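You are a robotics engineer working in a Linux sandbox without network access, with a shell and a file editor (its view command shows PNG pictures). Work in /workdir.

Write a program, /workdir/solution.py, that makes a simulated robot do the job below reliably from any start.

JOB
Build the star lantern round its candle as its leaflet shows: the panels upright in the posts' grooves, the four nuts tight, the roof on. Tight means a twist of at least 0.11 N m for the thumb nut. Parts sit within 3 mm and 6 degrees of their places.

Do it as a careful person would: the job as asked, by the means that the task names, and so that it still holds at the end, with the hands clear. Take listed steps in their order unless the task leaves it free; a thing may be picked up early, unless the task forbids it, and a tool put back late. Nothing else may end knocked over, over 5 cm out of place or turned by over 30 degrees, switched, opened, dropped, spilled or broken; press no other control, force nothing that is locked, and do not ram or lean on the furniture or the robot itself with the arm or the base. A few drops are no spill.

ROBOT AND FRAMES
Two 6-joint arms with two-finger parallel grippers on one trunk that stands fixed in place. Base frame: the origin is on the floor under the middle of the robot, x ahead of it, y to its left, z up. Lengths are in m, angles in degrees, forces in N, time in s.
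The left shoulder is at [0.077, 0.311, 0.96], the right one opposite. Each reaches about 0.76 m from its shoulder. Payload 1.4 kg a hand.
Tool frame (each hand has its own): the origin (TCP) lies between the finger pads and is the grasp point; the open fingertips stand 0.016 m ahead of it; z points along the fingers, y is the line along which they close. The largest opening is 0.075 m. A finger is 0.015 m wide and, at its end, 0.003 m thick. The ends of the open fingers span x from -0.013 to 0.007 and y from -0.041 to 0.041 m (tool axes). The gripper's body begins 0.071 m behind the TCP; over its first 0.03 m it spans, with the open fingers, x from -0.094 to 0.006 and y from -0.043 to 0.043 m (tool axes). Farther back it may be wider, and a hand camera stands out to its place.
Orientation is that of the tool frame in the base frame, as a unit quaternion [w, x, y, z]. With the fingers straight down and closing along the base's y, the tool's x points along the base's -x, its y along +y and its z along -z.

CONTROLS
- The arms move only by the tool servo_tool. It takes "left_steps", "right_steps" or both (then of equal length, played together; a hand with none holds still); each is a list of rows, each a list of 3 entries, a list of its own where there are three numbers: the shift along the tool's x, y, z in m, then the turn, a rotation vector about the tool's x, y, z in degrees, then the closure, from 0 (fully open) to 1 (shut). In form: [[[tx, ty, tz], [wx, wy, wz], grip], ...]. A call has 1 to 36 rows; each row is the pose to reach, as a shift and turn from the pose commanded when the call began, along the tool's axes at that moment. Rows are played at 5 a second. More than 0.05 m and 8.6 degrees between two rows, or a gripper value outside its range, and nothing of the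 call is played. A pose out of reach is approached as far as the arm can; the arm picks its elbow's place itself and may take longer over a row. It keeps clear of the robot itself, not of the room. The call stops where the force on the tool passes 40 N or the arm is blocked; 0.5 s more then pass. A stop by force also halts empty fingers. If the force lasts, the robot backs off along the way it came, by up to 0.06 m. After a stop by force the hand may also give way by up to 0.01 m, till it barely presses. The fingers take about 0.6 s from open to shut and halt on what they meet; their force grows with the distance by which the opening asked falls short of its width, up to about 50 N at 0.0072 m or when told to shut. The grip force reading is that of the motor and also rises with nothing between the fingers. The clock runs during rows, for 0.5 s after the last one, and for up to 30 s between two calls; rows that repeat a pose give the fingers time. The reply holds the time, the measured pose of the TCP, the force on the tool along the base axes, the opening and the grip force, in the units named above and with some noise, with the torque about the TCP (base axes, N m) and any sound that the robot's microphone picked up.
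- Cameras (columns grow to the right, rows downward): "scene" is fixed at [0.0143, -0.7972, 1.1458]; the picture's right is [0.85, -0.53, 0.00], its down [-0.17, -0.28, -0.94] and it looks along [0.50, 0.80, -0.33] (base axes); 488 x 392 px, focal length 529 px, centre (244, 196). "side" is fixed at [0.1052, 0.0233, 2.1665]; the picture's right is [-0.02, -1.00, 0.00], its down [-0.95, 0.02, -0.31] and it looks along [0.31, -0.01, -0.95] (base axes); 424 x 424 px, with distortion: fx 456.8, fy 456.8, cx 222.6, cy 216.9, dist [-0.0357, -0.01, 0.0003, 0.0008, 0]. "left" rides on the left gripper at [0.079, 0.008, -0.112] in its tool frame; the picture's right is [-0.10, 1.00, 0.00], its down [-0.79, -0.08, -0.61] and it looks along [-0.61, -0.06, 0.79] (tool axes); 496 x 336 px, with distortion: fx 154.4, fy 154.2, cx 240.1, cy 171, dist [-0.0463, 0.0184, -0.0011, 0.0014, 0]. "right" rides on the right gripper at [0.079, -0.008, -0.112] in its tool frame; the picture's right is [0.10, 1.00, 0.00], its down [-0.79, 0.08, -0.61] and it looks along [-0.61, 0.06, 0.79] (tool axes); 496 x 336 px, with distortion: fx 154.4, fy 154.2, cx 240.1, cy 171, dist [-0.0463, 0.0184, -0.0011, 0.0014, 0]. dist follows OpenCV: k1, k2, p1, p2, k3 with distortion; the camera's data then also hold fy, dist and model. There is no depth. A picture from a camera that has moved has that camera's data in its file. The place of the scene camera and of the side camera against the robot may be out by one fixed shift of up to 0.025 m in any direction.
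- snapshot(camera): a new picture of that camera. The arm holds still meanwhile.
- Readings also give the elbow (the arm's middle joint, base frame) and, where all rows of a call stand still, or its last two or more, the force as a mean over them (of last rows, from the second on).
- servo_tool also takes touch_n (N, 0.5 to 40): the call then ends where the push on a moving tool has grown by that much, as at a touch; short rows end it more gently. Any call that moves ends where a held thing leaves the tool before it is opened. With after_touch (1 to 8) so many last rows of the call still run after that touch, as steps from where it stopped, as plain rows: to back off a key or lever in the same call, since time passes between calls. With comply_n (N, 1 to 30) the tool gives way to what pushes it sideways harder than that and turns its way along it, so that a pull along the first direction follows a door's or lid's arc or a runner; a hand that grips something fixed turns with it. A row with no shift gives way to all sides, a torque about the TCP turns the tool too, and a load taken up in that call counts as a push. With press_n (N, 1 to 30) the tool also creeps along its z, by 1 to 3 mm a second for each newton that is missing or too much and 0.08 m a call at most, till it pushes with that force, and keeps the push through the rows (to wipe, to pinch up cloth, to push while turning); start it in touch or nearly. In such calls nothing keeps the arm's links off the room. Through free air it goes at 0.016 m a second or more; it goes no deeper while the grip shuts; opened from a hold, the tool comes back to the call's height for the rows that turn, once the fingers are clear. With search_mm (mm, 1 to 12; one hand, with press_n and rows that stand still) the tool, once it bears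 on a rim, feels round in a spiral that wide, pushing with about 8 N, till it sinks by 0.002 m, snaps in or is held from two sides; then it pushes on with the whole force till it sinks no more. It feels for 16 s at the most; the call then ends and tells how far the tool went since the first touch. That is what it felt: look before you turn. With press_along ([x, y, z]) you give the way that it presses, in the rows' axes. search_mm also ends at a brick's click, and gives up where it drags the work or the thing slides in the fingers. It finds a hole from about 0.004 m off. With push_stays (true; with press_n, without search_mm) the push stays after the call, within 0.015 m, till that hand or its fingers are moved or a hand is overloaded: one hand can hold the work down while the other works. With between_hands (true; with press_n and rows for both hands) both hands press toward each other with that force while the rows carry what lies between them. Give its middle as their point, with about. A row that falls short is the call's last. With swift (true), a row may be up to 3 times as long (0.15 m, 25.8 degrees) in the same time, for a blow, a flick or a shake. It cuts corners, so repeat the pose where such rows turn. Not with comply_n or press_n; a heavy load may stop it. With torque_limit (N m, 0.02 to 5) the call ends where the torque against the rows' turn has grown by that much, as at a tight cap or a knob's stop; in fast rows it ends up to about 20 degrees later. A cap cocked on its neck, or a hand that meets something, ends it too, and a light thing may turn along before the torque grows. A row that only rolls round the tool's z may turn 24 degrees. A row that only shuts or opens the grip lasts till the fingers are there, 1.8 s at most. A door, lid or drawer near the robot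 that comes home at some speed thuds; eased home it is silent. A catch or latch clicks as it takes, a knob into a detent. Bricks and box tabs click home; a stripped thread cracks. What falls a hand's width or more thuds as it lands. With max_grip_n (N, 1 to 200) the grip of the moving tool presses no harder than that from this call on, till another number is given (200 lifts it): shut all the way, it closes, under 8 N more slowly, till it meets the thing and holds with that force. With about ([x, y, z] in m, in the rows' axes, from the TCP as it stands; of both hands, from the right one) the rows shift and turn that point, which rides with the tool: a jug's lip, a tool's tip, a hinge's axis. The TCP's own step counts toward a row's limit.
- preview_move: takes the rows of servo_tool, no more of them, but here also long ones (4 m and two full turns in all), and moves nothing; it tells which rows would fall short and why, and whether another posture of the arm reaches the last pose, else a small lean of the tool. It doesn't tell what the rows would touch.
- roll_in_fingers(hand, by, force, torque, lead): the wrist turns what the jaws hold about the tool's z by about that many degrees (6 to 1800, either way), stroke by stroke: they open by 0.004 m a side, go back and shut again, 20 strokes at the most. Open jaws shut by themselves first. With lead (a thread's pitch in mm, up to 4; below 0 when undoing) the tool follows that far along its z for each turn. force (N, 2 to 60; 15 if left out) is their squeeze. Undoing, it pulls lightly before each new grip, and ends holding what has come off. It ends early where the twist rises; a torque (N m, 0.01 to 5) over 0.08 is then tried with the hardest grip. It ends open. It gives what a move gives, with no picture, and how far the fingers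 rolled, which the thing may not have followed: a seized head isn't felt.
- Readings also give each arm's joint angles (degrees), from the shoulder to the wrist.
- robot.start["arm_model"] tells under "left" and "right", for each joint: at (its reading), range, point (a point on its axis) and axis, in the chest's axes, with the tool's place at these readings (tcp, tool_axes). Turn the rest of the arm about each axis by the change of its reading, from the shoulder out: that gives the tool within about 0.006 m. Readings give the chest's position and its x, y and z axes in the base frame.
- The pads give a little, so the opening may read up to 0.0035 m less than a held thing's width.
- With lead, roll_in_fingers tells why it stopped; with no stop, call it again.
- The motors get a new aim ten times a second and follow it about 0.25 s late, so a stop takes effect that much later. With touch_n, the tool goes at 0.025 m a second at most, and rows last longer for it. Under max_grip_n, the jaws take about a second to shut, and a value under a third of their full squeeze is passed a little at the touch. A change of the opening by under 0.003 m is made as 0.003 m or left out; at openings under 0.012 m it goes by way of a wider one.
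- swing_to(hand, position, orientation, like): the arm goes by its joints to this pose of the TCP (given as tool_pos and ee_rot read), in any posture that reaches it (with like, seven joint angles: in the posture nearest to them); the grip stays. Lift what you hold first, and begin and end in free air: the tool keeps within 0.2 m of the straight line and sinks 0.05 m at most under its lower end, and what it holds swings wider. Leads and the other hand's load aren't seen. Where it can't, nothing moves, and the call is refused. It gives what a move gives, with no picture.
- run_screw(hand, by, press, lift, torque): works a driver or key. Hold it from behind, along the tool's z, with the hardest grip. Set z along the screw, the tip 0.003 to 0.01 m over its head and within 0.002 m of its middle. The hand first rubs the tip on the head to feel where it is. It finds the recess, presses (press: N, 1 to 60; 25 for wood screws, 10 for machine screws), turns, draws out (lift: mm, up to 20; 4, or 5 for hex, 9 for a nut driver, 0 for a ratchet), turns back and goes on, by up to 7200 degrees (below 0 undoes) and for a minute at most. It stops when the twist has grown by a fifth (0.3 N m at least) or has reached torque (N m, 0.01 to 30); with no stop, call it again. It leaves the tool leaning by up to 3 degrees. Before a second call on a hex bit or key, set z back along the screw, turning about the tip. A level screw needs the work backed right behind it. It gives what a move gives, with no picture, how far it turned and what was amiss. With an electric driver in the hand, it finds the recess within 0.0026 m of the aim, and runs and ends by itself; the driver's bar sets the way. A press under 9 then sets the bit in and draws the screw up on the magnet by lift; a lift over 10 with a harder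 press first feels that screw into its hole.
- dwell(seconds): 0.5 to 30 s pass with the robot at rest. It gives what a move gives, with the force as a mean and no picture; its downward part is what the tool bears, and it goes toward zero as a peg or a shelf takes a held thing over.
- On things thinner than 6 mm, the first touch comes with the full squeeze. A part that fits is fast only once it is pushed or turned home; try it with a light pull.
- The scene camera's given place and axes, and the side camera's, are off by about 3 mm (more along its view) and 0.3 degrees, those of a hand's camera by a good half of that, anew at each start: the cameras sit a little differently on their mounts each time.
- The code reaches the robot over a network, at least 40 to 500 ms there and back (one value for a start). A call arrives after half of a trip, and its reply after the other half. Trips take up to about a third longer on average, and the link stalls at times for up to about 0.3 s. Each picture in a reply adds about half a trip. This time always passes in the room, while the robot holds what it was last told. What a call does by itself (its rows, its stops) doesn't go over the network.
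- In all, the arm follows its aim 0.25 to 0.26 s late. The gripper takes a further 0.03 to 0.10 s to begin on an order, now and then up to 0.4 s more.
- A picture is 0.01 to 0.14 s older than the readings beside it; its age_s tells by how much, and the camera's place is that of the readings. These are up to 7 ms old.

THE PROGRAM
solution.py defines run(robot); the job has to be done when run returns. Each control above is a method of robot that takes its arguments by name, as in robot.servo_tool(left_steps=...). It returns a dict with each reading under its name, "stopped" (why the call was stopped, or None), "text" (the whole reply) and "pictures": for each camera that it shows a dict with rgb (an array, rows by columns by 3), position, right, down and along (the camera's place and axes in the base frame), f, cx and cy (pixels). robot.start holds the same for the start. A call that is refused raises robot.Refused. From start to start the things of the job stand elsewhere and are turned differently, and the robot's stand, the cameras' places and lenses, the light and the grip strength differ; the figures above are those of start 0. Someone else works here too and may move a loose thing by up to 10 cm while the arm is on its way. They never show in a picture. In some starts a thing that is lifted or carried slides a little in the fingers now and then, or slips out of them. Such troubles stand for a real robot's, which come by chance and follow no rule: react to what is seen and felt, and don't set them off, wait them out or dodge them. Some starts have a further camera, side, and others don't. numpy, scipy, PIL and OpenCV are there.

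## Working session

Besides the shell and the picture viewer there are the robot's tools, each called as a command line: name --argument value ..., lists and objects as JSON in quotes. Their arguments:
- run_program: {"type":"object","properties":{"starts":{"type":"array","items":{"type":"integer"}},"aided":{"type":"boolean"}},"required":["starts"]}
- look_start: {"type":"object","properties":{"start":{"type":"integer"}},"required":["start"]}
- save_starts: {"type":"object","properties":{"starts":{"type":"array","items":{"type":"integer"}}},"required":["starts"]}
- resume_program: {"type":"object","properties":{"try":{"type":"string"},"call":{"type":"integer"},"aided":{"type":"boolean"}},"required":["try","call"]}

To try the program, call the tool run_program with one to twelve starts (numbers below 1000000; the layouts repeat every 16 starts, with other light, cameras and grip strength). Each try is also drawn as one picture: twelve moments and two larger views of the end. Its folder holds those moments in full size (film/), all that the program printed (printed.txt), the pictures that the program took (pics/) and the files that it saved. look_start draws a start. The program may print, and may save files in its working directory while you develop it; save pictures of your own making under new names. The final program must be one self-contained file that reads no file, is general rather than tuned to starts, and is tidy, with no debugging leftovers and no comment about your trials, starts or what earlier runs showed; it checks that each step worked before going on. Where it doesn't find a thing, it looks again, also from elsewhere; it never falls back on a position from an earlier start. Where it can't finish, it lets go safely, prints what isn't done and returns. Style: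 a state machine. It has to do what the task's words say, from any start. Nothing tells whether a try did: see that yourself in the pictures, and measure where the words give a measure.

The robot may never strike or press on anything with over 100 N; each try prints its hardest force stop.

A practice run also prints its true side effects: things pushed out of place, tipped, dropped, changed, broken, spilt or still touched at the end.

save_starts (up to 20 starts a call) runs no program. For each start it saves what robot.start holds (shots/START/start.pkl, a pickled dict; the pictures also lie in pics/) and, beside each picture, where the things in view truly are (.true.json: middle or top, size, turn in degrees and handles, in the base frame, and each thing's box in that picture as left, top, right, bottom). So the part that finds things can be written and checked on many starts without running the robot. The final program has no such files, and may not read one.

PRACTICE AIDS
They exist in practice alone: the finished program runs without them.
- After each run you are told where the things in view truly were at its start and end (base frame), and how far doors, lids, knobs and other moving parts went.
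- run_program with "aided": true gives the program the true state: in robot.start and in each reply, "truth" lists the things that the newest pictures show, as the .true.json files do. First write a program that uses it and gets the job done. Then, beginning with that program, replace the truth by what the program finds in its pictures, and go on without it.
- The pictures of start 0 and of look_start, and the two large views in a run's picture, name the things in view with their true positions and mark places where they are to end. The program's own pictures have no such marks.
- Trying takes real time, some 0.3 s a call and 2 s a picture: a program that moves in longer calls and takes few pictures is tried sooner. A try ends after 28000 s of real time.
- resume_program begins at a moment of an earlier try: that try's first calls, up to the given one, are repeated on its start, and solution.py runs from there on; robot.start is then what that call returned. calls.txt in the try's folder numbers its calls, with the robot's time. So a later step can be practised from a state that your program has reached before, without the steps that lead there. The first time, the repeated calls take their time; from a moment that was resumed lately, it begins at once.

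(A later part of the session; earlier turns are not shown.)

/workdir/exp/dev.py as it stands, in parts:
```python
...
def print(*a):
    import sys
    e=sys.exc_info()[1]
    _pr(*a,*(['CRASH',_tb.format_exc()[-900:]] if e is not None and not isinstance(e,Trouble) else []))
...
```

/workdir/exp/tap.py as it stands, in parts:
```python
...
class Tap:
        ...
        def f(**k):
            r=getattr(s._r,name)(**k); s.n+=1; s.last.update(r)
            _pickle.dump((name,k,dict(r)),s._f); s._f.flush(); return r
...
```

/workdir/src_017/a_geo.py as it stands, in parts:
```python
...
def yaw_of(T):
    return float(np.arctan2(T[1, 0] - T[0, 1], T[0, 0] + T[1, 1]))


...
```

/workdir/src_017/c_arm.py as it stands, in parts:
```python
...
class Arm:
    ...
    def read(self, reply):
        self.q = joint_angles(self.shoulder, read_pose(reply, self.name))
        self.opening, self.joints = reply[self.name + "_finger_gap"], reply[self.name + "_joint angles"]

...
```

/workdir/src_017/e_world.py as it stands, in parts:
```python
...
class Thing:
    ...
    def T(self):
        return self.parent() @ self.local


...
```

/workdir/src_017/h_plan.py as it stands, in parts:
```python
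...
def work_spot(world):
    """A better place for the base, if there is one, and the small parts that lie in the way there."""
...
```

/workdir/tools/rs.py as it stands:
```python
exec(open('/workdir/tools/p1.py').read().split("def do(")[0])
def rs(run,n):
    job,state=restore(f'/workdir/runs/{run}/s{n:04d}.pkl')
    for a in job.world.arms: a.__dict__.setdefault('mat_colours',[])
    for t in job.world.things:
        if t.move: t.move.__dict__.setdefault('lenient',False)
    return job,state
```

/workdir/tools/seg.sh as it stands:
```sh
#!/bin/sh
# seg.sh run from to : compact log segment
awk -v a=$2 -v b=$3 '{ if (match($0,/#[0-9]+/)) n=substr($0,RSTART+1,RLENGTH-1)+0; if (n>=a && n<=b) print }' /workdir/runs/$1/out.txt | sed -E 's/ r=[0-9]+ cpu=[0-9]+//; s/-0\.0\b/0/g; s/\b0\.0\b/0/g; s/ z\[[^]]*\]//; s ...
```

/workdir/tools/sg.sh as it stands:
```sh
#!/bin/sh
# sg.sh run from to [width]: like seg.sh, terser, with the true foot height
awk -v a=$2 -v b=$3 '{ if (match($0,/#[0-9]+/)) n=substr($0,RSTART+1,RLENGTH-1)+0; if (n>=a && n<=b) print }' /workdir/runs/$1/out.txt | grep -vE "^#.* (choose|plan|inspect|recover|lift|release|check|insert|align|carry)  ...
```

```bash
cd /workdir; tools/sg.sh 017_start73 255 300 | cut -c1-200; echo; tools/sg.sh 017_start77 1160 1215 | cut -c1-200; echo; tools/sg.sh 017_start78 115 175 | cut -c1-200
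```

```text
L257 lr g[0.1 0.7 108.3 0 -0.1 0] in[-0.8 -0.4 1.0 0.4 -0.3 0.1] m41,75 v[18.0 9.0 -4.0 -13.0] T368 164 y-91 t0 z871
M258 [1.2] [-0.7 -0.3 96.1] aim[-0.9 -0.1 1.1] F[-2 2 -1]
L260 lr g[-0.5 0.7 96.0 0.1 -0.2 0.1] in[-1.0 -0.5 1.0 0.4 -0.4 0.2] m40,77 T367 164 y-91 t0 z859
M261 [0.6] [-0.5 -0.4 53.8] aim[-0.5 -0.4 2.8] F[4 -1 1]
L263 lr g[-0.2 -0.1 53.9 -0.1 -0.1 -0.1] in[-0.7 -0.5 0.7 0.4 -0.3 0.2] m44,79 T368 163 y-91 t0 z817
M264 [0.6] [-0.1 -0.5 9.5] aim[-0.6 -0.1 2.6] F[0 -1 1]
L266 lr g[-0.2 0.1 9.3 -0.1 -0.4 -0.1] in[-0.8 -0.5 0.9 0.4 -0.3 0.2] m53,77 T368 163 y-91 t0 z772
M267 [1.2] [0 0.1 -0.2] aim[-0.2 0.2 2.3] F[-1 0 2]
L269 lr g[-0.1 0.2 -0.2 0 -0.2 0.2] in[-1.0 -0.5 1.0 0.4 -0.4 0.2] m52,76 T368 163 y-90 t0 z763
L274 lr g[-0.1 0.7 -0.5 0.4 -0.2 -0.8] m47,78 T368 163 y-90 t0 z763
L276 l m49,84 T513 94 y-1 t0 z749
L278 l m47,73 T513 94 y-1 t0 z749
#278 t=621 take post left seat=0 at[514 91 792] tilt0 yaw-2 tool 12/12 slant0 open32 stop0 c1
!take: the right arm finds no way back
L293 l m47,80 T513 94 y-1 t0 z749
L295 l m50,75 T513 94 y-1 t0 z749
#295 t=654 take post left seat=0 at[514 91 792] tilt0 yaw0 tool 12/12 slant0 open32 stop0 c1
L300 l grasp[-0.6 -1.0 -46.2 -0.2 0.3 -1.0] m52,72 v[5.0 8.0 -5.0 -5.0] T513 94 y-1 t0 z749

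L1164 lr g[-3.0 1.8 0 1.0 -1.3 0] m31,74 T318 247 y-128 t180 z749
L1166 l m32,77 T318 247 y-128 t180 z749
L1168 l m52,88 T318 247 y-128 t180 z749
#1168 t=2976 take nut right seat=None at[306 245 758] tilt180 yaw91 tool 48/42 slant0 open29 stop5 c26L
L1172 r grasp[-1.2 2.7 -45.2 -0.1 -0.2 -0.6] m37,66 T318 247 y-128 t180 z749
L1174 r grasp[0.8 1.6 -1.8 0.2 0.1 0] m29,65 T318 247 y-128 t180 z749
L1176 r grasp[0.3 0.9 -0.4 0.1 0 -0.1] m31,60 T318 247 y-128 t180 z749
M1178 [] [-186.6 157.7 18.2] aim[-1.5 -3.1 -8.3] F[0 0 -1]
M1179 [0] [-186.5 158.9 19.9] aim[-1.4 -2.0 -2.7] F[-0 1 -1]
L1180 r g[-187.0 158.8 19.4 8.7 -112.8 119.3] in[-0.9 -0.1 0.5 0 3.3 0] m44,73 T316 245 y-120 t179 z761
#1183 t=3044 put nut
L1184 r g[2.4 0.6 18.9 0.4 -0.7 -0.1] in[-1.2 -0.1 0.7 0 3.6 0] m28,82 T501 95 y23 t94 z766
L1190 lr
!release: the nut is not in its seat
#1190 t=3053 search nut
L1193 l
L1195 l
L1197 l
L1199 l m31,83 T497 91 y15 t90 z746
L1201 l m49,84 T497 91 y15 t90 z746
#1201 t=3084 take nut left seat=2 at[485 90 758] tilt90 yaw-165 tool 48/42 slant0 open29 stop0 c6L
L1204 l grasp[-1.1 -0.5 -42.9 0.2 0.2 -0.2] m51,72 T497 91 y15 t90 z746
L1206 l grasp[0.5 1.8 -0.7 -0.1 -0.1 0.1] m40,68 T497 91 y15 t90 z746
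L1208 l grasp[0 1.2 -0.3 0.3 -0.2 0.3] m44,69 T497 91 y15 t90 z746
M1210 [] [80.0 10.2 -91.5] aim[-3.4 1.4 -7.1] F[-0 -1 -0]
M1211 [0] [82.0 9.8 -89.9] aim[-1.3 1.0 -1.5] F[-1 2 -0]
L1212 l g[81.8 10.4 -90.5 -7.0 -110.9 -106.3] in[-0.5 0 1.1 0 0.5 0] m26,57 T497 94 y14 t90 z759
L1215 l g[1.3 -0.3 17.3 -1.3 0.3 -0.1] in[-0.9 -0.1 0.9 0 1.8 0] m22,77 T418 78 y91 t0 z876

L118 r grasp[-3.6 1.6 -47.7 0.3 2.4 0.2] m54,91 T404 61 y-153 t36 z744
L120 r grasp[0.6 0.2 -0.2 0.1 0.2 -0.1] m58,90 T404 61 y-153 t36 z744
M122 [] [-2.8 -71.9 121.9] aim[-1.7 -1.3 -5.7] F[-4 -3 -3]
M123 [0] [-1.7 -71.8 121.7] aim[-0.9 -1.4 -2.0] F[-1 -1 -0]
L124 r g[-2.4 -71.0 121.9 25.5 35.7 -96.4] in[0.5 0.1 0.1 0 4.0 0] m40,89 T403 59 y-153 t36 z868
L128 rl g[2.1 -0.3 110.3 0.4 -0.1 -0.3] in[0.3 0.1 0.3 0 4.0 0] m48,90 T406 135 y-47 t4 z872
L131 rl g[1.9 0.2 29.8 0.4 -0.2 -0.2] in[0.5 0.1 -0.1 0 4.1 0] m33,92 T406 136 y-47 t4 z791
L134 rl g[1.0 1.1 11.4 0.3 -0.2 0] in[0.4 0.1 0 0 4.1 0] m27,90 T406 137 y-47 t4 z772
L137 rl g[-0.4 -0.5 7.7 -0.2 0.2 0] in[0.4 0.2 0 0 4.1 0] m28,92 T404 136 y-47 t4 z769
M138 [1.2] [1.1 0.8 2.9] aim1.0,9 F[-0 -1 2]
L140 rl g[1.6 1.6 2.9 0.8 -1.0 0.3] in[0.3 0.2 0.1 0.1 3.2 0] m18,91 T406 137 y-47 t6 z764
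M141 [] [0.5 -0.2 5.6] aim[0.5 -0.2 -0.3] F[-2 -2 -0]
M142 [2.0] [0.8 2.0 2.7] aim7,1.9 F[-1 -2 -1]
L144 rl g[1.2 3.0 2.9 1.7 -1.4 0.3] in[-0.1 0.2 0.2 0.1 1.6 0] m20,93 T405 139 y-48 t7 z763
M145 [] [-0.4 1.0 8.2] aim[-0.5 1.0 2.4] F[-3 -4 0]
M146 [2.8] [0.3 0.7 2.5] aim2,7 F[1 1 1]
L148 rl g[1.1 1.1 2.4 1.1 -0.9 -0.2] in[-0.3 0.2 0.2 0.1 0.6 0] m16,93 T405 137 y-48 t6 z763
M149 [1.6] [1.0 0.4 2.3] aim1.0,4 F[1 -0 0]
L151 rl g[1.4 1.4 2.3 1.6 -1.6 0.3] in[-0.7 0.2 0.4 0.1 -1.2 0] m12,94 T406 137 y-49 t7 z763
!insert: the cup does not go in
L153 r g[2.3 2.4 113.3 2.6 -2.3 0.3] in[-0.7 0.2 0.2 0.1 -2.3 0] m41,90 T406 138 y-49 t8 z873
#154 t=388 redirect cup
#155 t=394 put cup
L156 r g[-0.5 4.0 19.7 0.4 -0.3 0.5] in[-0.4 0 0.4 0 -0.3 0] m32,90 T376 5 y-59 t4 z767
L162 lr g[1.7 1.3 0.4 0.3 -0.2 -0.1] m53,87 T378 2 y-59 t0 z749
L164 r m58,88 T378 2 y-59 t0 z749
L166 r m46,88 T378 2 y-59 t0 z749
#166 t=412 take cup left seat=0 at[377 -4 756] tilt0 yaw-1 tool 18/18 slant0 open52 stop0 c1L
L170 l grasp[-2.9 -0.2 -46.3 0.1 -0.2 0] m46,90 T378 2 y-59 t0 z749
L172 l grasp[1.1 -0.9 -1.0 0.2 -0.2 0.4] m51,91 T378 2 y-59 t0 z749
M174 [] [-29.5 -132.6 -0.8] aim[-2.1 1.7 -5.6] F[-0 0 -2]
M175 [0] [-28.3 -133.6 -1.0] aim[-0.9 0.8 -1.9] F[0 -1 -1]
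```

```bash
cd /workdir; grep -nE "^#.*(take|setback)|setback|DROP|follow base" runs/017_start64/out.txt | head -30 | cut -c1-200; echo; grep -nE "^#.*(take|setback)|setback|DROP|follow base" runs/017_start72/out.txt | head -16 | cut -c1-200
```

```text
8:#43 t=115 r=343 cpu=51 take nut left seat=None at[460 78 759] tilt0 yaw-4 tool 0/0 slant0 open29 stop0 c2
25:#65 t=172 r=452 cpu=54 take base right seat=None at[573 -143 809] tilt0 yaw59 tool 10/10 slant0 open16 stop0 c1
43:#88 t=223 r=565 cpu=59 take cup left seat=0 at[433 -46 759] tilt0 yaw3 tool 18/18 slant0 open52 stop0 c1
69:#123 t=298 r=754 cpu=65 take candle left seat=0 at[412 321 776] tilt0 yaw-4 tool 0/3 slant0 open46 stop0 c1
94:setback in plan: no way to move the base
101:setback in plan: no way to move the base
108:#166 t=429 r=1070 cpu=115 take post left seat=2 at[516 166 793] tilt0 yaw-90 tool 6/6 slant0 open32 stop0 c1
139:setback in insert: the post does not go in
164:#240 t=583 r=1609 cpu=130 take post left seat=3 at[516 108 793] tilt0 yaw2 tool 12/12 slant0 open32 stop0 c1
195:#283 t=670 r=1890 cpu=137 take post left seat=1 at[590 169 793] tilt0 yaw-90 tool 24/24 slant0 open32 stop0 c2
223:#323 t=760 r=2088 cpu=144 take post left seat=0 at[591 109 793] tilt0 yaw-180 tool 24/24 slant0 open32 stop0 c2
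252:#365 t=850 r=2385 cpu=150 take panel left seat=2 at[514 278 796] tilt2 yaw91 tool 2/0 slant0 open16 stop0 c0
284:#407 t=936 r=2642 cpu=158 take panel left seat=1 at[557 278 796] tilt1 yaw91 tool 6/6 slant3 open16 stop0 c1
314:#448 t=1012 r=2870 cpu=165 take panel left seat=0 at[599 279 796] tilt1 yaw91 tool 23/24 slant0 open75 stop35 c5
341:#489 t=1094 r=3068 cpu=172 take panel left seat=3 at[641 280 796] tilt1 yaw91 tool 29/30 slant0 open75 stop35 c6
369:#530 t=1173 r=3256 cpu=178 take frame right seat=0 at[612 -312 764] tilt0 yaw-0 tool 24/24 slant0 open48 stop0 c2
378:DROP ('frame', 0, 0.4) [589 -165 846]
379:setback in carry: the right hand is empty
391:#559 t=1236 r=3365 cpu=182 take frame right seat=0 at[587 -168 755] tilt0 yaw28 tool 20/20 slant0 open48 stop0 c6
419:#601 t=1315 r=3561 cpu=190 take nut left seat=3 at[371 256 759] tilt0 yaw2 tool 0/0 slant0 open29 stop0 c1
483:#728 t=1640 r=5168 cpu=206 take nut left seat=2 at[350 -84 750] tilt0 yaw-2 tool 6/6 slant0 open29 stop0 c2
493:   follow base [1.3 -0.4 0.2 -0.0 0.1 -2.0] m[377.37 0.39 0.80 11825.58]
556:setback in inspect: the nut is not where it was
568:#865 t=2002 r=6690 cpu=223 take nut left seat=1 at[487 -53 759] tilt0 yaw4 tool 18/18 slant0 open29 stop0 c2
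639:#994 t=2336 r=8031 cpu=239 take nut right seat=0 at[446 -290 759] tilt0 yaw7 tool 24/24 slant0 open29 stop0 c3
649:DROP ('nut', 3, 0.9) [445 73 912]
650:setback in carry: the right hand is empty
664:#1032 t=2428 r=8198 cpu=258 take nut left seat=None at[407 -13 759] tilt90 yaw165 tool 0/0 slant0 open29 stop0 c5
681:#1055 t=2500 r=8349 cpu=275 take nut left seat=None at[382 300 759] tilt90 yaw-2 tool 0/65 slant0 open29 stop0 c9
698:#1076 t=2557 r=8458 cpu=278 take nut left seat=0 at[380 305 759] tilt0 yaw-3 tool 6/6 slant0 open29 stop0 c1L

8:#43 t=120 r=349 cpu=43 take base right seat=None at[532 -111 806] tilt0 yaw56 tool 0/0 slant0 open16 stop0 c1
26:#66 t=175 r=476 cpu=48 take cup left seat=0 at[425 254 754] tilt29 yaw-4 tool 11/18 slant0 open52 stop0 c1
50:setback in plan: no way to move the base
57:#104 t=288 r=735 cpu=79 take candle right seat=0 at[313 -203 773] tilt0 yaw3 tool 18/18 slant0 open46 stop0 c1
83:#144 t=379 r=957 cpu=86 take post left seat=2 at[469 59 790] tilt0 yaw-90 tool 6/6 slant0 open32 stop0 c1
111:#181 t=459 r=1171 cpu=94 take post left seat=3 at[470 -2 790] tilt0 yaw1 tool 12/12 slant0 open32 stop0 c1
139:#220 t=546 r=1456 cpu=101 take post left seat=1 at[546 54 790] tilt0 yaw-91 tool 18/18 slant0 open32 stop0 c2
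168:#260 t=628 r=1674 cpu=109 take post left seat=0 at[546 -10 790] tilt0 yaw-180 tool 30/30 slant0 open32 stop0 c3
196:#300 t=730 r=1891 cpu=118 take panel left seat=2 at[473 161 793] tilt2 yaw90 tool 2/0 slant0 open16 stop0 c0
225:#340 t=809 r=2088 cpu=125 take panel left seat=1 at[516 159 792] tilt1 yaw90 tool 1/0 slant0 open16 stop0 c0
255:#380 t=892 r=2337 cpu=132 take panel left seat=3 at[558 158 792] tilt1 yaw90 tool 12/12 slant3 open16 stop0 c1
286:#422 t=983 r=2598 cpu=139 take panel left seat=0 at[600 158 793] tilt1 yaw91 tool 23/24 slant0 open75 stop35 c5
317:#466 t=1068 r=2851 cpu=147 take frame right seat=0 at[553 -432 761] tilt0 yaw0 tool 12/12 slant0 open48 stop0 c1
346:#513 t=1162 r=3100 cpu=156 take nut left seat=1 at[342 -82 756] tilt0 yaw3 tool 0/0 slant0 open29 stop0 c1
349:setback in take: the nut is not where it was
361:#528 t=1201 r=3166 cpu=160 take nut right seat=3 at[440 -101 756] tilt0 yaw-1 tool 6/6 slant0 open29 stop0 c1
```

```bash
cd /workdir; cat src/e_world.py; cat tools/p1.py | head -30
```

```text
# ---------------------------------------------------------------- the filter

MAT_DOUBT = spread(15, 2, 5, 0.001)


class Thing:
    """A part, or the mat. Its pose is kept in the frame of what carries it: the mat, a hand or the base."""

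    def __init__(self, kind, first):
        self.kind, self.shape = kind, SHAPES[kind]
        self.states = slice(first, first + 6)
        self.local = self.carrier = self.seat = self.move = self.last_seen = self.last_figure = None
        self.done, self.searches, self.plans, self.shunned, self.votes = False, 0, 0, [], np.zeros(4)

    @property
    def known(self):
        return self.local is not None and (not isinstance(self.carrier, Thing) or self.carrier.known)

    @property
    def held(self):
        return isinstance(self.carrier, Arm)

    def rides(self, owner):
        """Whether it is owner, or moves with it."""
        return owner in (self, self.carrier) or (isinstance(self.carrier, Thing) and self.carrier.rides(owner))

    @property
    def middle(self):
        return apply(self.T, self.shape.centre)

    def parent(self):
        if self.carrier is None:
            return np.eye(4)
        return self.carrier.tool() if self.held else self.carrier.T

    @property
    def T(self):
        return self.parent() @ self.local


class World:
    """A Kalman filter over both arms' errors and the poses of all things."""

    KIT = ["mat", "base", "cup", "candle", "frame", "roof"] + ["post", "panel", "nut"] * 4

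    def __init__(self, start):
        n = len(ERROR_SPREAD)
        self.arms = [Arm(name, start, i * n) for i, name in enumerate(HANDS)]
        self.things = [Thing(kind, 2 * n + 6 * i) for i, kind in enumerate(self.KIT)]
        self.mat, self.base = self.things[:2]
        self.veils = []
        self.P = np.diag(np.r_[ERROR_SPREAD, ERROR_SPREAD, np.zeros(6 * len(self.KIT))] ** 2)

    def parts(self, kind=None):
        return [thing for thing in self.things[1:] if thing.known and kind in (None, thing.kind)]

    def riders(self, owner):
        return [thing for thing in self.parts() if thing.rides(owner)]

    def figure(self, thing):
        """The shape of a part together with all that rides on it."""
        riders, shape = self.riders(thing), Shape()
        if len(riders) < 2:
            return thing.shape
        for rider in riders:
            shape.include(rider.shape, inv(thing.T) @ rider.T)
        return shape.close(40, 1200)

    def other(self, arm):
        return self.arms[arm is self.arms[0]]

    def forget(self, states, deviations):
        self.P[states, :] = self.P[:, states] = 0
        self.P[states, states] = np.diag(np.square(deviations))

    def put(self, thing, T, deviations):
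        thing.carrier = None if thing is self.mat else self.mat
        thing.local, thing.votes = inv(thing.parent()) @ T, np.array([1.0, 1.0, 0.0, 0.0])
        self.forget(thing.states, deviations)

    def lose(self, thing):
        """From now on the thing's place is unknown."""
        if thing.known:
            thing.last_seen, thing.last_figure, thing.searches = inv(self.mat.T) @ thing.T, self.figure(thing), 0
        thing.local = thing.carrier = thing.seat = None
        thing.done = False
        self.forget(thing.states, np.zeros(6))

    def loosen(self, thing, deviations, about=None):
        """Adds doubt about a thing's pose; its turns are about a point in its carrier's frame."""
        M = twists(pose(np.zeros(3) if about is None else about - thing.local[:3, 3])) * deviations
        self.P[thing.states, thing.states] += M @ M.T

    def moved(self, arm, kept=np.zeros(6)):
        """A motion keeps these shares of the play in the joints, and adds a new, unknown one."""
        states = slice(arm.states.start + PLAY.start, arm.states.stop)
        arm.errors[PLAY] *= kept
        self.P[states, :] *= kept[:, None]
        self.P[:, states] *= kept
        self.P[states, states] += np.diag((1 - kept ** 2) * PLAY_SPREAD ** 2)

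    def slopes(self, owner, camera=False):
        """The twist of a thing, a tool or its camera for a change of each state."""
        J = np.zeros((6, len(self.P)))
        if isinstance(owner, Arm):
            J[:, owner.states] = owner.slopes(camera)
        elif owner is not None:
            J += self.slopes(owner.carrier)
            J[:, owner.states] = twists(owner.T) @ spun(owner.parent()[:3, :3])
        return J

    def hand_over(self, thing, carrier):
        """From now on the thing moves with carrier."""
        T, J = thing.T, self.slopes(thing)
        thing.carrier = carrier
        thing.local = inv(thing.parent()) @ T
        F = np.eye(len(self.P))
        F[thing.states] = np.linalg.solve(twists(T) @ spun(thing.parent()[:3, :3]), J - self.slopes(carrier))
        self.P = F @ self.P @ F.T

    def shift_states(self, d):
        for arm in self.arms:
            arm.errors = arm.errors + d[arm.states]
        for thing in self.things:
            if thing.local is not None:
                thing.local = nudged(thing.local, d[thing.states])

    def screens(self, *but):
        """The shapes on the table that may hide a thing."""
        screens = [(thing.shape, thing.T, 0.2 * MM) for thing in self.parts() if thing not in but]
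        return screens + [(STANDS, self.mat.T, 0.0), (self.mat.shape, self.mat.T, -2 * MM), (PLATFORM, np.eye(4), 0.01)]

    def ground(self, points):
        """The height of what lies under points in the mat's frame: table, mat, rack, rails, base or frame."""
        x, y = points[..., 0] / MM, points[..., 1] / MM
        on_mat = (np.abs(x) < MAT_HALF[0]) & (np.abs(y) < MAT_HALF[1])
        on_rack = (np.abs(x - 42) < 85) & (np.abs(y - 300) < 47)
        on_rails = (np.abs(x - 70) < 70) & (np.abs(np.abs(y + 290) - 30) < 4)
        heights = np.select([on_rack, on_rails, on_mat], [17 * MM, 9 * MM, 0], TABLE_Z - MAT_Z)
        for kind, top in (("base", PLATE), ("frame", FRAME_HEIGHT)):
            for T in [inv(self.mat.T) @ thing.T for thing in self.parts(kind) if not thing.held]:
                heights[(np.abs(apply(inv(T), points)[..., :2]) < 60 * MM).all(-1)] = T[2, 3] + top * MM
        return heights

    def dropped(self, kind, R, middle):
        """The pose, in the mat's frame, of a part turned by R and let down with its middle over a point."""
        shape = SHAPES[kind]
        T = pose(np.r_[middle[:2], 0] - R @ shape.centre, R)
        points = apply(T, shape.wire)
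        heights = self.ground(points)
        if kind == "panel" and R[2, 2] > 0.9:
            heights = np.minimum(heights, 4 * MM)
        return shifted(T, UP * (heights - points[:, 2]).max())

    def stance(self):
        return [(arm.q, arm.opening) for arm in self.arms]

    def stand(self, stance):
        for arm, (q, opening) in zip(self.arms, stance):
            arm.q, arm.opening = q, opening

    def view(self, picture, arm):
        """A hand camera's picture, with how both arms stand in it."""
        view = View(picture, arm, self.stance())
        self.place_view(view)
        return view

    def fit_mounts(self, views):
        """The cameras' places as read on their tools; a mean, since the tools' readings are rounded."""
        for k, arm in enumerate(self.arms):
            mounts = [inv(link_frames(arm.shoulder, view.stance[k][0])[-1]) @ view.reading
                      for view in views if view.arm is arm]
            arm.mount = nudged(arm.mount, np.mean([offset(arm.mount, mount) for mount in mounts], axis=0))

    def calibrate(self, views, reach):
        """Goes through earlier views with all the first doubt: all at once, then one by one, as the play differs."""
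        now = self.stance()
        for batches, widest in (([views], reach), ([[view] for view in views], 4)):
            learned = np.zeros(len(self.P))
            self.forget(self.mat.states, MAT_DOUBT)
            for arm in self.arms:
                self.forget(arm.states, ERROR_SPREAD)
                learned[arm.states] = (arm.errors - USUAL_ERRORS) * (len(batches) == 1)
            for batch in batches:
                self.observe(batch, widest, learned)
                for arm in self.arms:
                    self.moved(arm)
        self.stand(now)

    def place_view(self, view):
        self.stand(view.stance)
        arm = view.arm
        arm.q = joint_angles(arm.shoulder, view.reading @ inv(arm.mount))
        view.T = arm.tool() @ arm.eye()
        view.screens = [(arm.bodies()[0][0], arm.tool(), 1.5 * MM)]
        view.screens += [(shape, T, 3 * MM) for shape, T in self.other(arm).bodies()]

    def blur(self, view, thing, J):
        """How far off the thing's corners may appear, in pixels."""
        points = apply(thing.T, corners(thing.shape.low, thing.shape.high))
        C = J @ self.P @ J.T
        moves = [np.c_[np.eye(3), -skew(point)] for point in points]
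        return view.focal[0] * np.mean([np.sqrt(np.trace(M @ C @ M.T) / 2) / max(norm(point - view.eye), 0.05)
                                        for M, point in zip(moves, points)])

    def observe(self, views, widest=40, learned=0):
        """Updates the filter by the things' edges in hand cameras' pictures, from coarse to fine.

        The states may have been drawn to the same pictures before, by so much as learned.
        """
        total, slopes, reaches = np.zeros(len(self.P)) + learned, {}, {}
        for view in views:
            self.place_view(view)
            eye = self.slopes(view.arm, camera=True)
            for thing in [self.mat] + self.parts():
                slopes[view, thing] = self.slopes(thing) - eye
                reaches[view, thing] = np.clip(2.5 * self.blur(view, thing, slopes[view, thing]), 3, widest)
        while reaches:
            found = [(Outline(view, thing.shape, thing.T, view.screens + self.screens(thing), reach),
                      slopes[view, thing], reach) for (view, thing), reach in reaches.items()]
            step = np.zeros(len(total))
            for ease in (2.5, 1.5, 1.0):
                information, pull = np.zeros(self.P.shape), np.zeros(len(total))
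                for outline, J, reach in found:
                    if len(outline):
                        A, b = outline.evidence(J @ step, ease * (0.25 + 0.2 * reach))
                        information, pull = information + J.T @ A @ J, pull + J.T @ b
                P = np.linalg.solve(np.eye(len(total)) + self.P @ information, self.P)
                step = P @ (pull + information @ total) - total
            total += step
            self.shift_states(step)
            for view in views:
                self.place_view(view)
            if max(reaches.values()) <= 1.5:
                self.P = (P + P.T) / 2
                break
            reaches = {key: max(reach * 0.65, 1.5) for key, reach in reaches.items()}

    def follow(self, thing, views, deviations):
        """Goes after a part that may have shifted on its carrier, with all that rides on it. Returns its merit."""
        shape, screens, axes = self.figure(thing), self.screens(*self.riders(thing)), thing.parent()[:3, :3]
        T = refine(views, shape, thing.T, screens, deviations, REACHES, axes)
        here, there = (merit(views, shape, each, screens) for each in (thing.T, T))
        if thing is self.base and not thing.held and max(here.edges, there.edges) < 0.28:
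            T = hunt(views, shape, thing.T, screens, 0.048)
            there = merit(views, shape, T, screens)
        shift = spun(axes.T) @ offset(thing.T @ pose(shape.centre), T @ pose(shape.centre))
        surprise = min(norm(shift / np.maximum(deviations, spread(2, 3))) ** 2, 40) / 2
        if there.total < here.total + 0.15 * abs(here.total) + 4 + surprise or there.edges < max(0.2, here.edges):
            return here
        thing.local = inv(thing.parent()) @ T
        self.loosen(thing, deviations / 2, apply(thing.local, shape.centre))
        self.observe(views, 3)
        return there

    def read_grooves(self, post, views):
        """Adds up what the views show of a post's grooves, and turns it to suit. Tells whether it had to."""
        votes = post.votes + sum(groove_votes(view, post.T, self.screens(post)) for view in views)
        quarters = int(np.argmax(votes + np.roll(votes, -1)))
        post.local, post.votes = post.local @ pose(R=rot_z(quarters * np.pi / 2)), np.roll(votes, -quarters)
        return quarters > 0
exec(open('/workdir/tools/lib.py').read())
def world_of(s):
    st=pickle.load(open(f'/workdir/shots/{s}/start.pkl','rb'));T={}
    for f in glob.glob(f'/workdir/shots/{s}/pics/*.true.json'):
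        for t in json.load(open(f))['things']: T[(t['name'],tuple(t['centre']))]=t
    tr=list(T.values());w=World(st);w.put(w.mat,truth_mat(tr),spread(1,1))
    for t in tr:
        k=KIND[t['name']];th=[x for x in w.things if x.kind==k and not x.known][0];c=apply(inv(w.mat.T),t['centre']);R=rot_z(t['yaw']*DEG-yaw_of(w.mat.T))
        if t['tilt']>80: R=R@rot_x(np.pi/2)
        elif t['tilt']>5: R=rot_exp(np.array([0,-1.,0] if abs(c[0])>.17 else [-np.sign(c[1]),0,0])*t['tilt']*DEG)@R
        w.put(th,w.mat.T@w.dropped(k,R,c),spread(1,1))
    for a in w.arms: a.q=PARKED.copy();a.errors[:]=0
    return w
def do(w,c,m):
    t=m.thing;a=m.arm;P=t.T@m.taken;Q=m.goal.T@m.held
    o=f'{t.kind[:4]}{"" if m.goal.seat is None else m.goal.seat}{a.name[0].upper()}{c:.0f}({np.degrees(np.arccos(-P[2,2])):.0f}/{np.degrees(np.arccos(-Q[2,2])):.0f})'
    sl=np.degrees(norm(offset(m.taken,m.held)[3:]))
    if sl>1: o+=f's{sl:.0f}'
    if m.width>.07: o+='EDGE'
    t.carrier,t.local,t.seat=m.goal.carrier,m.goal.local,m.goal.seat
    return o
def relay(w,t,site):
    for R,_ in RESTS[t.kind]:
        c,m=plan_move(w,t,rests(w,t,R,site))
        if m: return '~'+do(w,c,m)
    return 'NORELAY-'+t.kind
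if __name__=='__main__':
  for s in map(int,sys.argv[1:]):
    w=world_of(s);t0=time.time();g,bl=work_spots(w)[0];o=[f'{s}: spot {g.T[:2,3].round(3)} {np.degrees(yaw_of(g.T)):.0f} c{g.cost:.1f}']
    for t in bl: o.append(relay(w,t,g.local))
```

```bash
cd /workdir; export OMP_NUM_THREADS=1 OPENBLAS_NUM_THREADS=1; sed -n 8,57p runs/017_start72/out.txt | cut -c1-170 | grep -vE "look#|move#"; ls runs/017_start72/s0*.pkl | head -20 | tr '\n' ' '; cat > /tmp/a.py <<'E'
exec(open('/workdir/tools/rs.py').read())
import glob
for run,ns in(('017_start72',(66,98,100)),('017_start64',(88,123,157,159))):
  for n in ns:
    fs=sorted(glob.glob(f'/workdir/runs/{run}/s*.pkl'));m=min((int(f[-8:-4]) for f in fs),key=lambda k:abs(k-n))
    job,state=rs(run,m);w=job.world
    site,bl=work_spot(w)
    print(run,m,state,w.base.plans,w.base.T[:3,3].round(3),np.degrees(yaw_of(w.base.T)).round(0),site and (site.T[:3,3].round(3),round(site.cost,1)),[t.kind for t in bl])
E
python /tmp/a.py
```

```text
#43 t=120 r=349 cpu=43 take base right seat=None at[532 -111 806] tilt0 yaw56 tool 0/0 slant0 open16 stop0 c1
#50 t=139 r=380 cpu=44 lift base
#54 t=149 r=411 cpu=44 carry base seat=None
#55 t=156 r=426 cpu=44 put base
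#57 t=160 r=443 cpu=45 release base
#62 t=165 r=458 cpu=45 choose base
#62 t=165 r=458 cpu=46 inspect cup
#66 t=175 r=475 cpu=47 plan cup
#66 t=175 r=476 cpu=48 take cup left seat=0 at[425 254 754] tilt29 yaw-4 tool 11/18 slant0 open52 stop0 c1
#72 t=190 r=500 cpu=48 lift cup
#75 t=195 r=514 cpu=49 carry cup seat=0
#78 t=211 r=550 cpu=49 align cup
#87 t=226 r=593 cpu=51 insert cup
#90 t=233 r=620 cpu=51 release cup
   follow cup [0.0 0.0 0.0 0.0 0.0 0.0] m[33.16 0.20 0.92 549.92]
#95 t=240 r=639 cpu=52 check cup
#95 t=240 r=639 cpu=52 choose cup
#95 t=240 r=639 cpu=52 inspect base
#100 t=254 r=661 cpu=53 plan base
setback in plan: no way to move the base
#100 t=254 r=688 cpu=78 recover base
#100 t=254 r=688 cpu=78 choose base
#100 t=254 r=688 cpu=78 inspect candle
#104 t=288 r=734 cpu=79 plan candle
#104 t=288 r=735 cpu=79 take candle right seat=0 at[313 -203 773] tilt0 yaw3 tool 18/18 slant0 open46 stop0 c1
runs/017_start72/s0039.pkl runs/017_start72/s0043.pkl runs/017_start72/s0054.pkl runs/017_start72/s0057.pkl runs/017_start72/s0062.pkl runs/017_start72/s0066.pkl runs/017_start72/s0075.pkl runs/017_start72/s0078.pkl runs/017_start72/s0087.pkl runs/017_start72/s0090.pkl runs/017_start72/s0095.pkl runs/017_start72/s0100.pkl runs/017_start72/s0104.pkl runs/017_start72/s0113.pkl runs/017_start72/s0115.pkl runs/017_start72/s0127.pkl runs/017_start72/s0133.pkl runs/017_start72/s0138.pkl runs/017_start72/s0144.pkl runs/017_start72/s0153.pkl 017_start72 66 take 1 [0.371 0.122 0.748] 90.0 None []
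017_start72 100 choose 2 [0.371 0.123 0.748] 90.0 None []
017_start72 100 choose 2 [0.371 0.123 0.748] 90.0 None []
017_start64 88 take 1 [0.413 0.129 0.75 ] 91.0 None []
017_start64 123 take 1 [0.413 0.128 0.751] 91.0 None []
017_start64 159 choose 2 [0.413 0.128 0.751] 91.0 (array([0.416, 0.129, 0.751]), np.float64(13.5)) []
017_start64 159 choose 2 [0.413 0.128 0.751] 91.0 (array([0.416, 0.129, 0.751]), np.float64(13.5)) []
```

```bash
cd /workdir; ls runs/017_start72 | grep -v '^s[0-9]' ; cat runs/017_start72/printed.txt | head; tail -5 runs/017_start72/out.txt; tail -3 runs/017_start72/calls.txt; for r in runs/017*; do echo $r $(grep -E "^#" $r/out.txt | tail -1 | cut -c1-50); done; du -sh runs; df -h /workdir | tail -1
```

```text
calls.txt
film
film.png
log.pkl
out.txt
pics
poses.pkl
printed.txt
solution.py
#1082 t=2699 r=9480 cpu=231 check roof
#1082 t=2699 r=9480 cpu=231 choose roof
#1082 t=2699 r=9480 cpu=231 finish roof
the lantern is built
end 1084 None
1082 2699.8 s snapshot
1083 2708.3 s servo_tool
1084 2712.9 s servo_tool
runs/017_start64 #1233 t=2942 r=9887 cpu=296 finish roof
runs/017_start65 #1079 t=2485 r=8783 cpu=197 finish roof
runs/017_start68 #925 t=2296 r=4430 cpu=322 finish post
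runs/017_start70 #1156 t=2948 r=9435 cpu=219 finish roof
runs/017_start71 #1284 t=2940 r=9938 cpu=236 finish roof
runs/017_start72 #1082 t=2699 r=9480 cpu=231 finish roof
runs/017_start73 #1368 t=3003 r=10656 cpu=250 finish roof
runs/017_start74 #1312 t=3031 r=10444 cpu=225 finish roof
runs/017_start75 #1105 t=2571 r=9384 cpu=217 finish roof
runs/017_start76 #1017 t=3134 r=6274 cpu=668 finish panel
runs/017_start77 #1370 t=3526 r=10791 cpu=321 finish roof
runs/017_start78 #1161 t=2786 r=6043 cpu=423 finish frame
11G	runs
/dev/vda        252G   18G   64G  22% /
```

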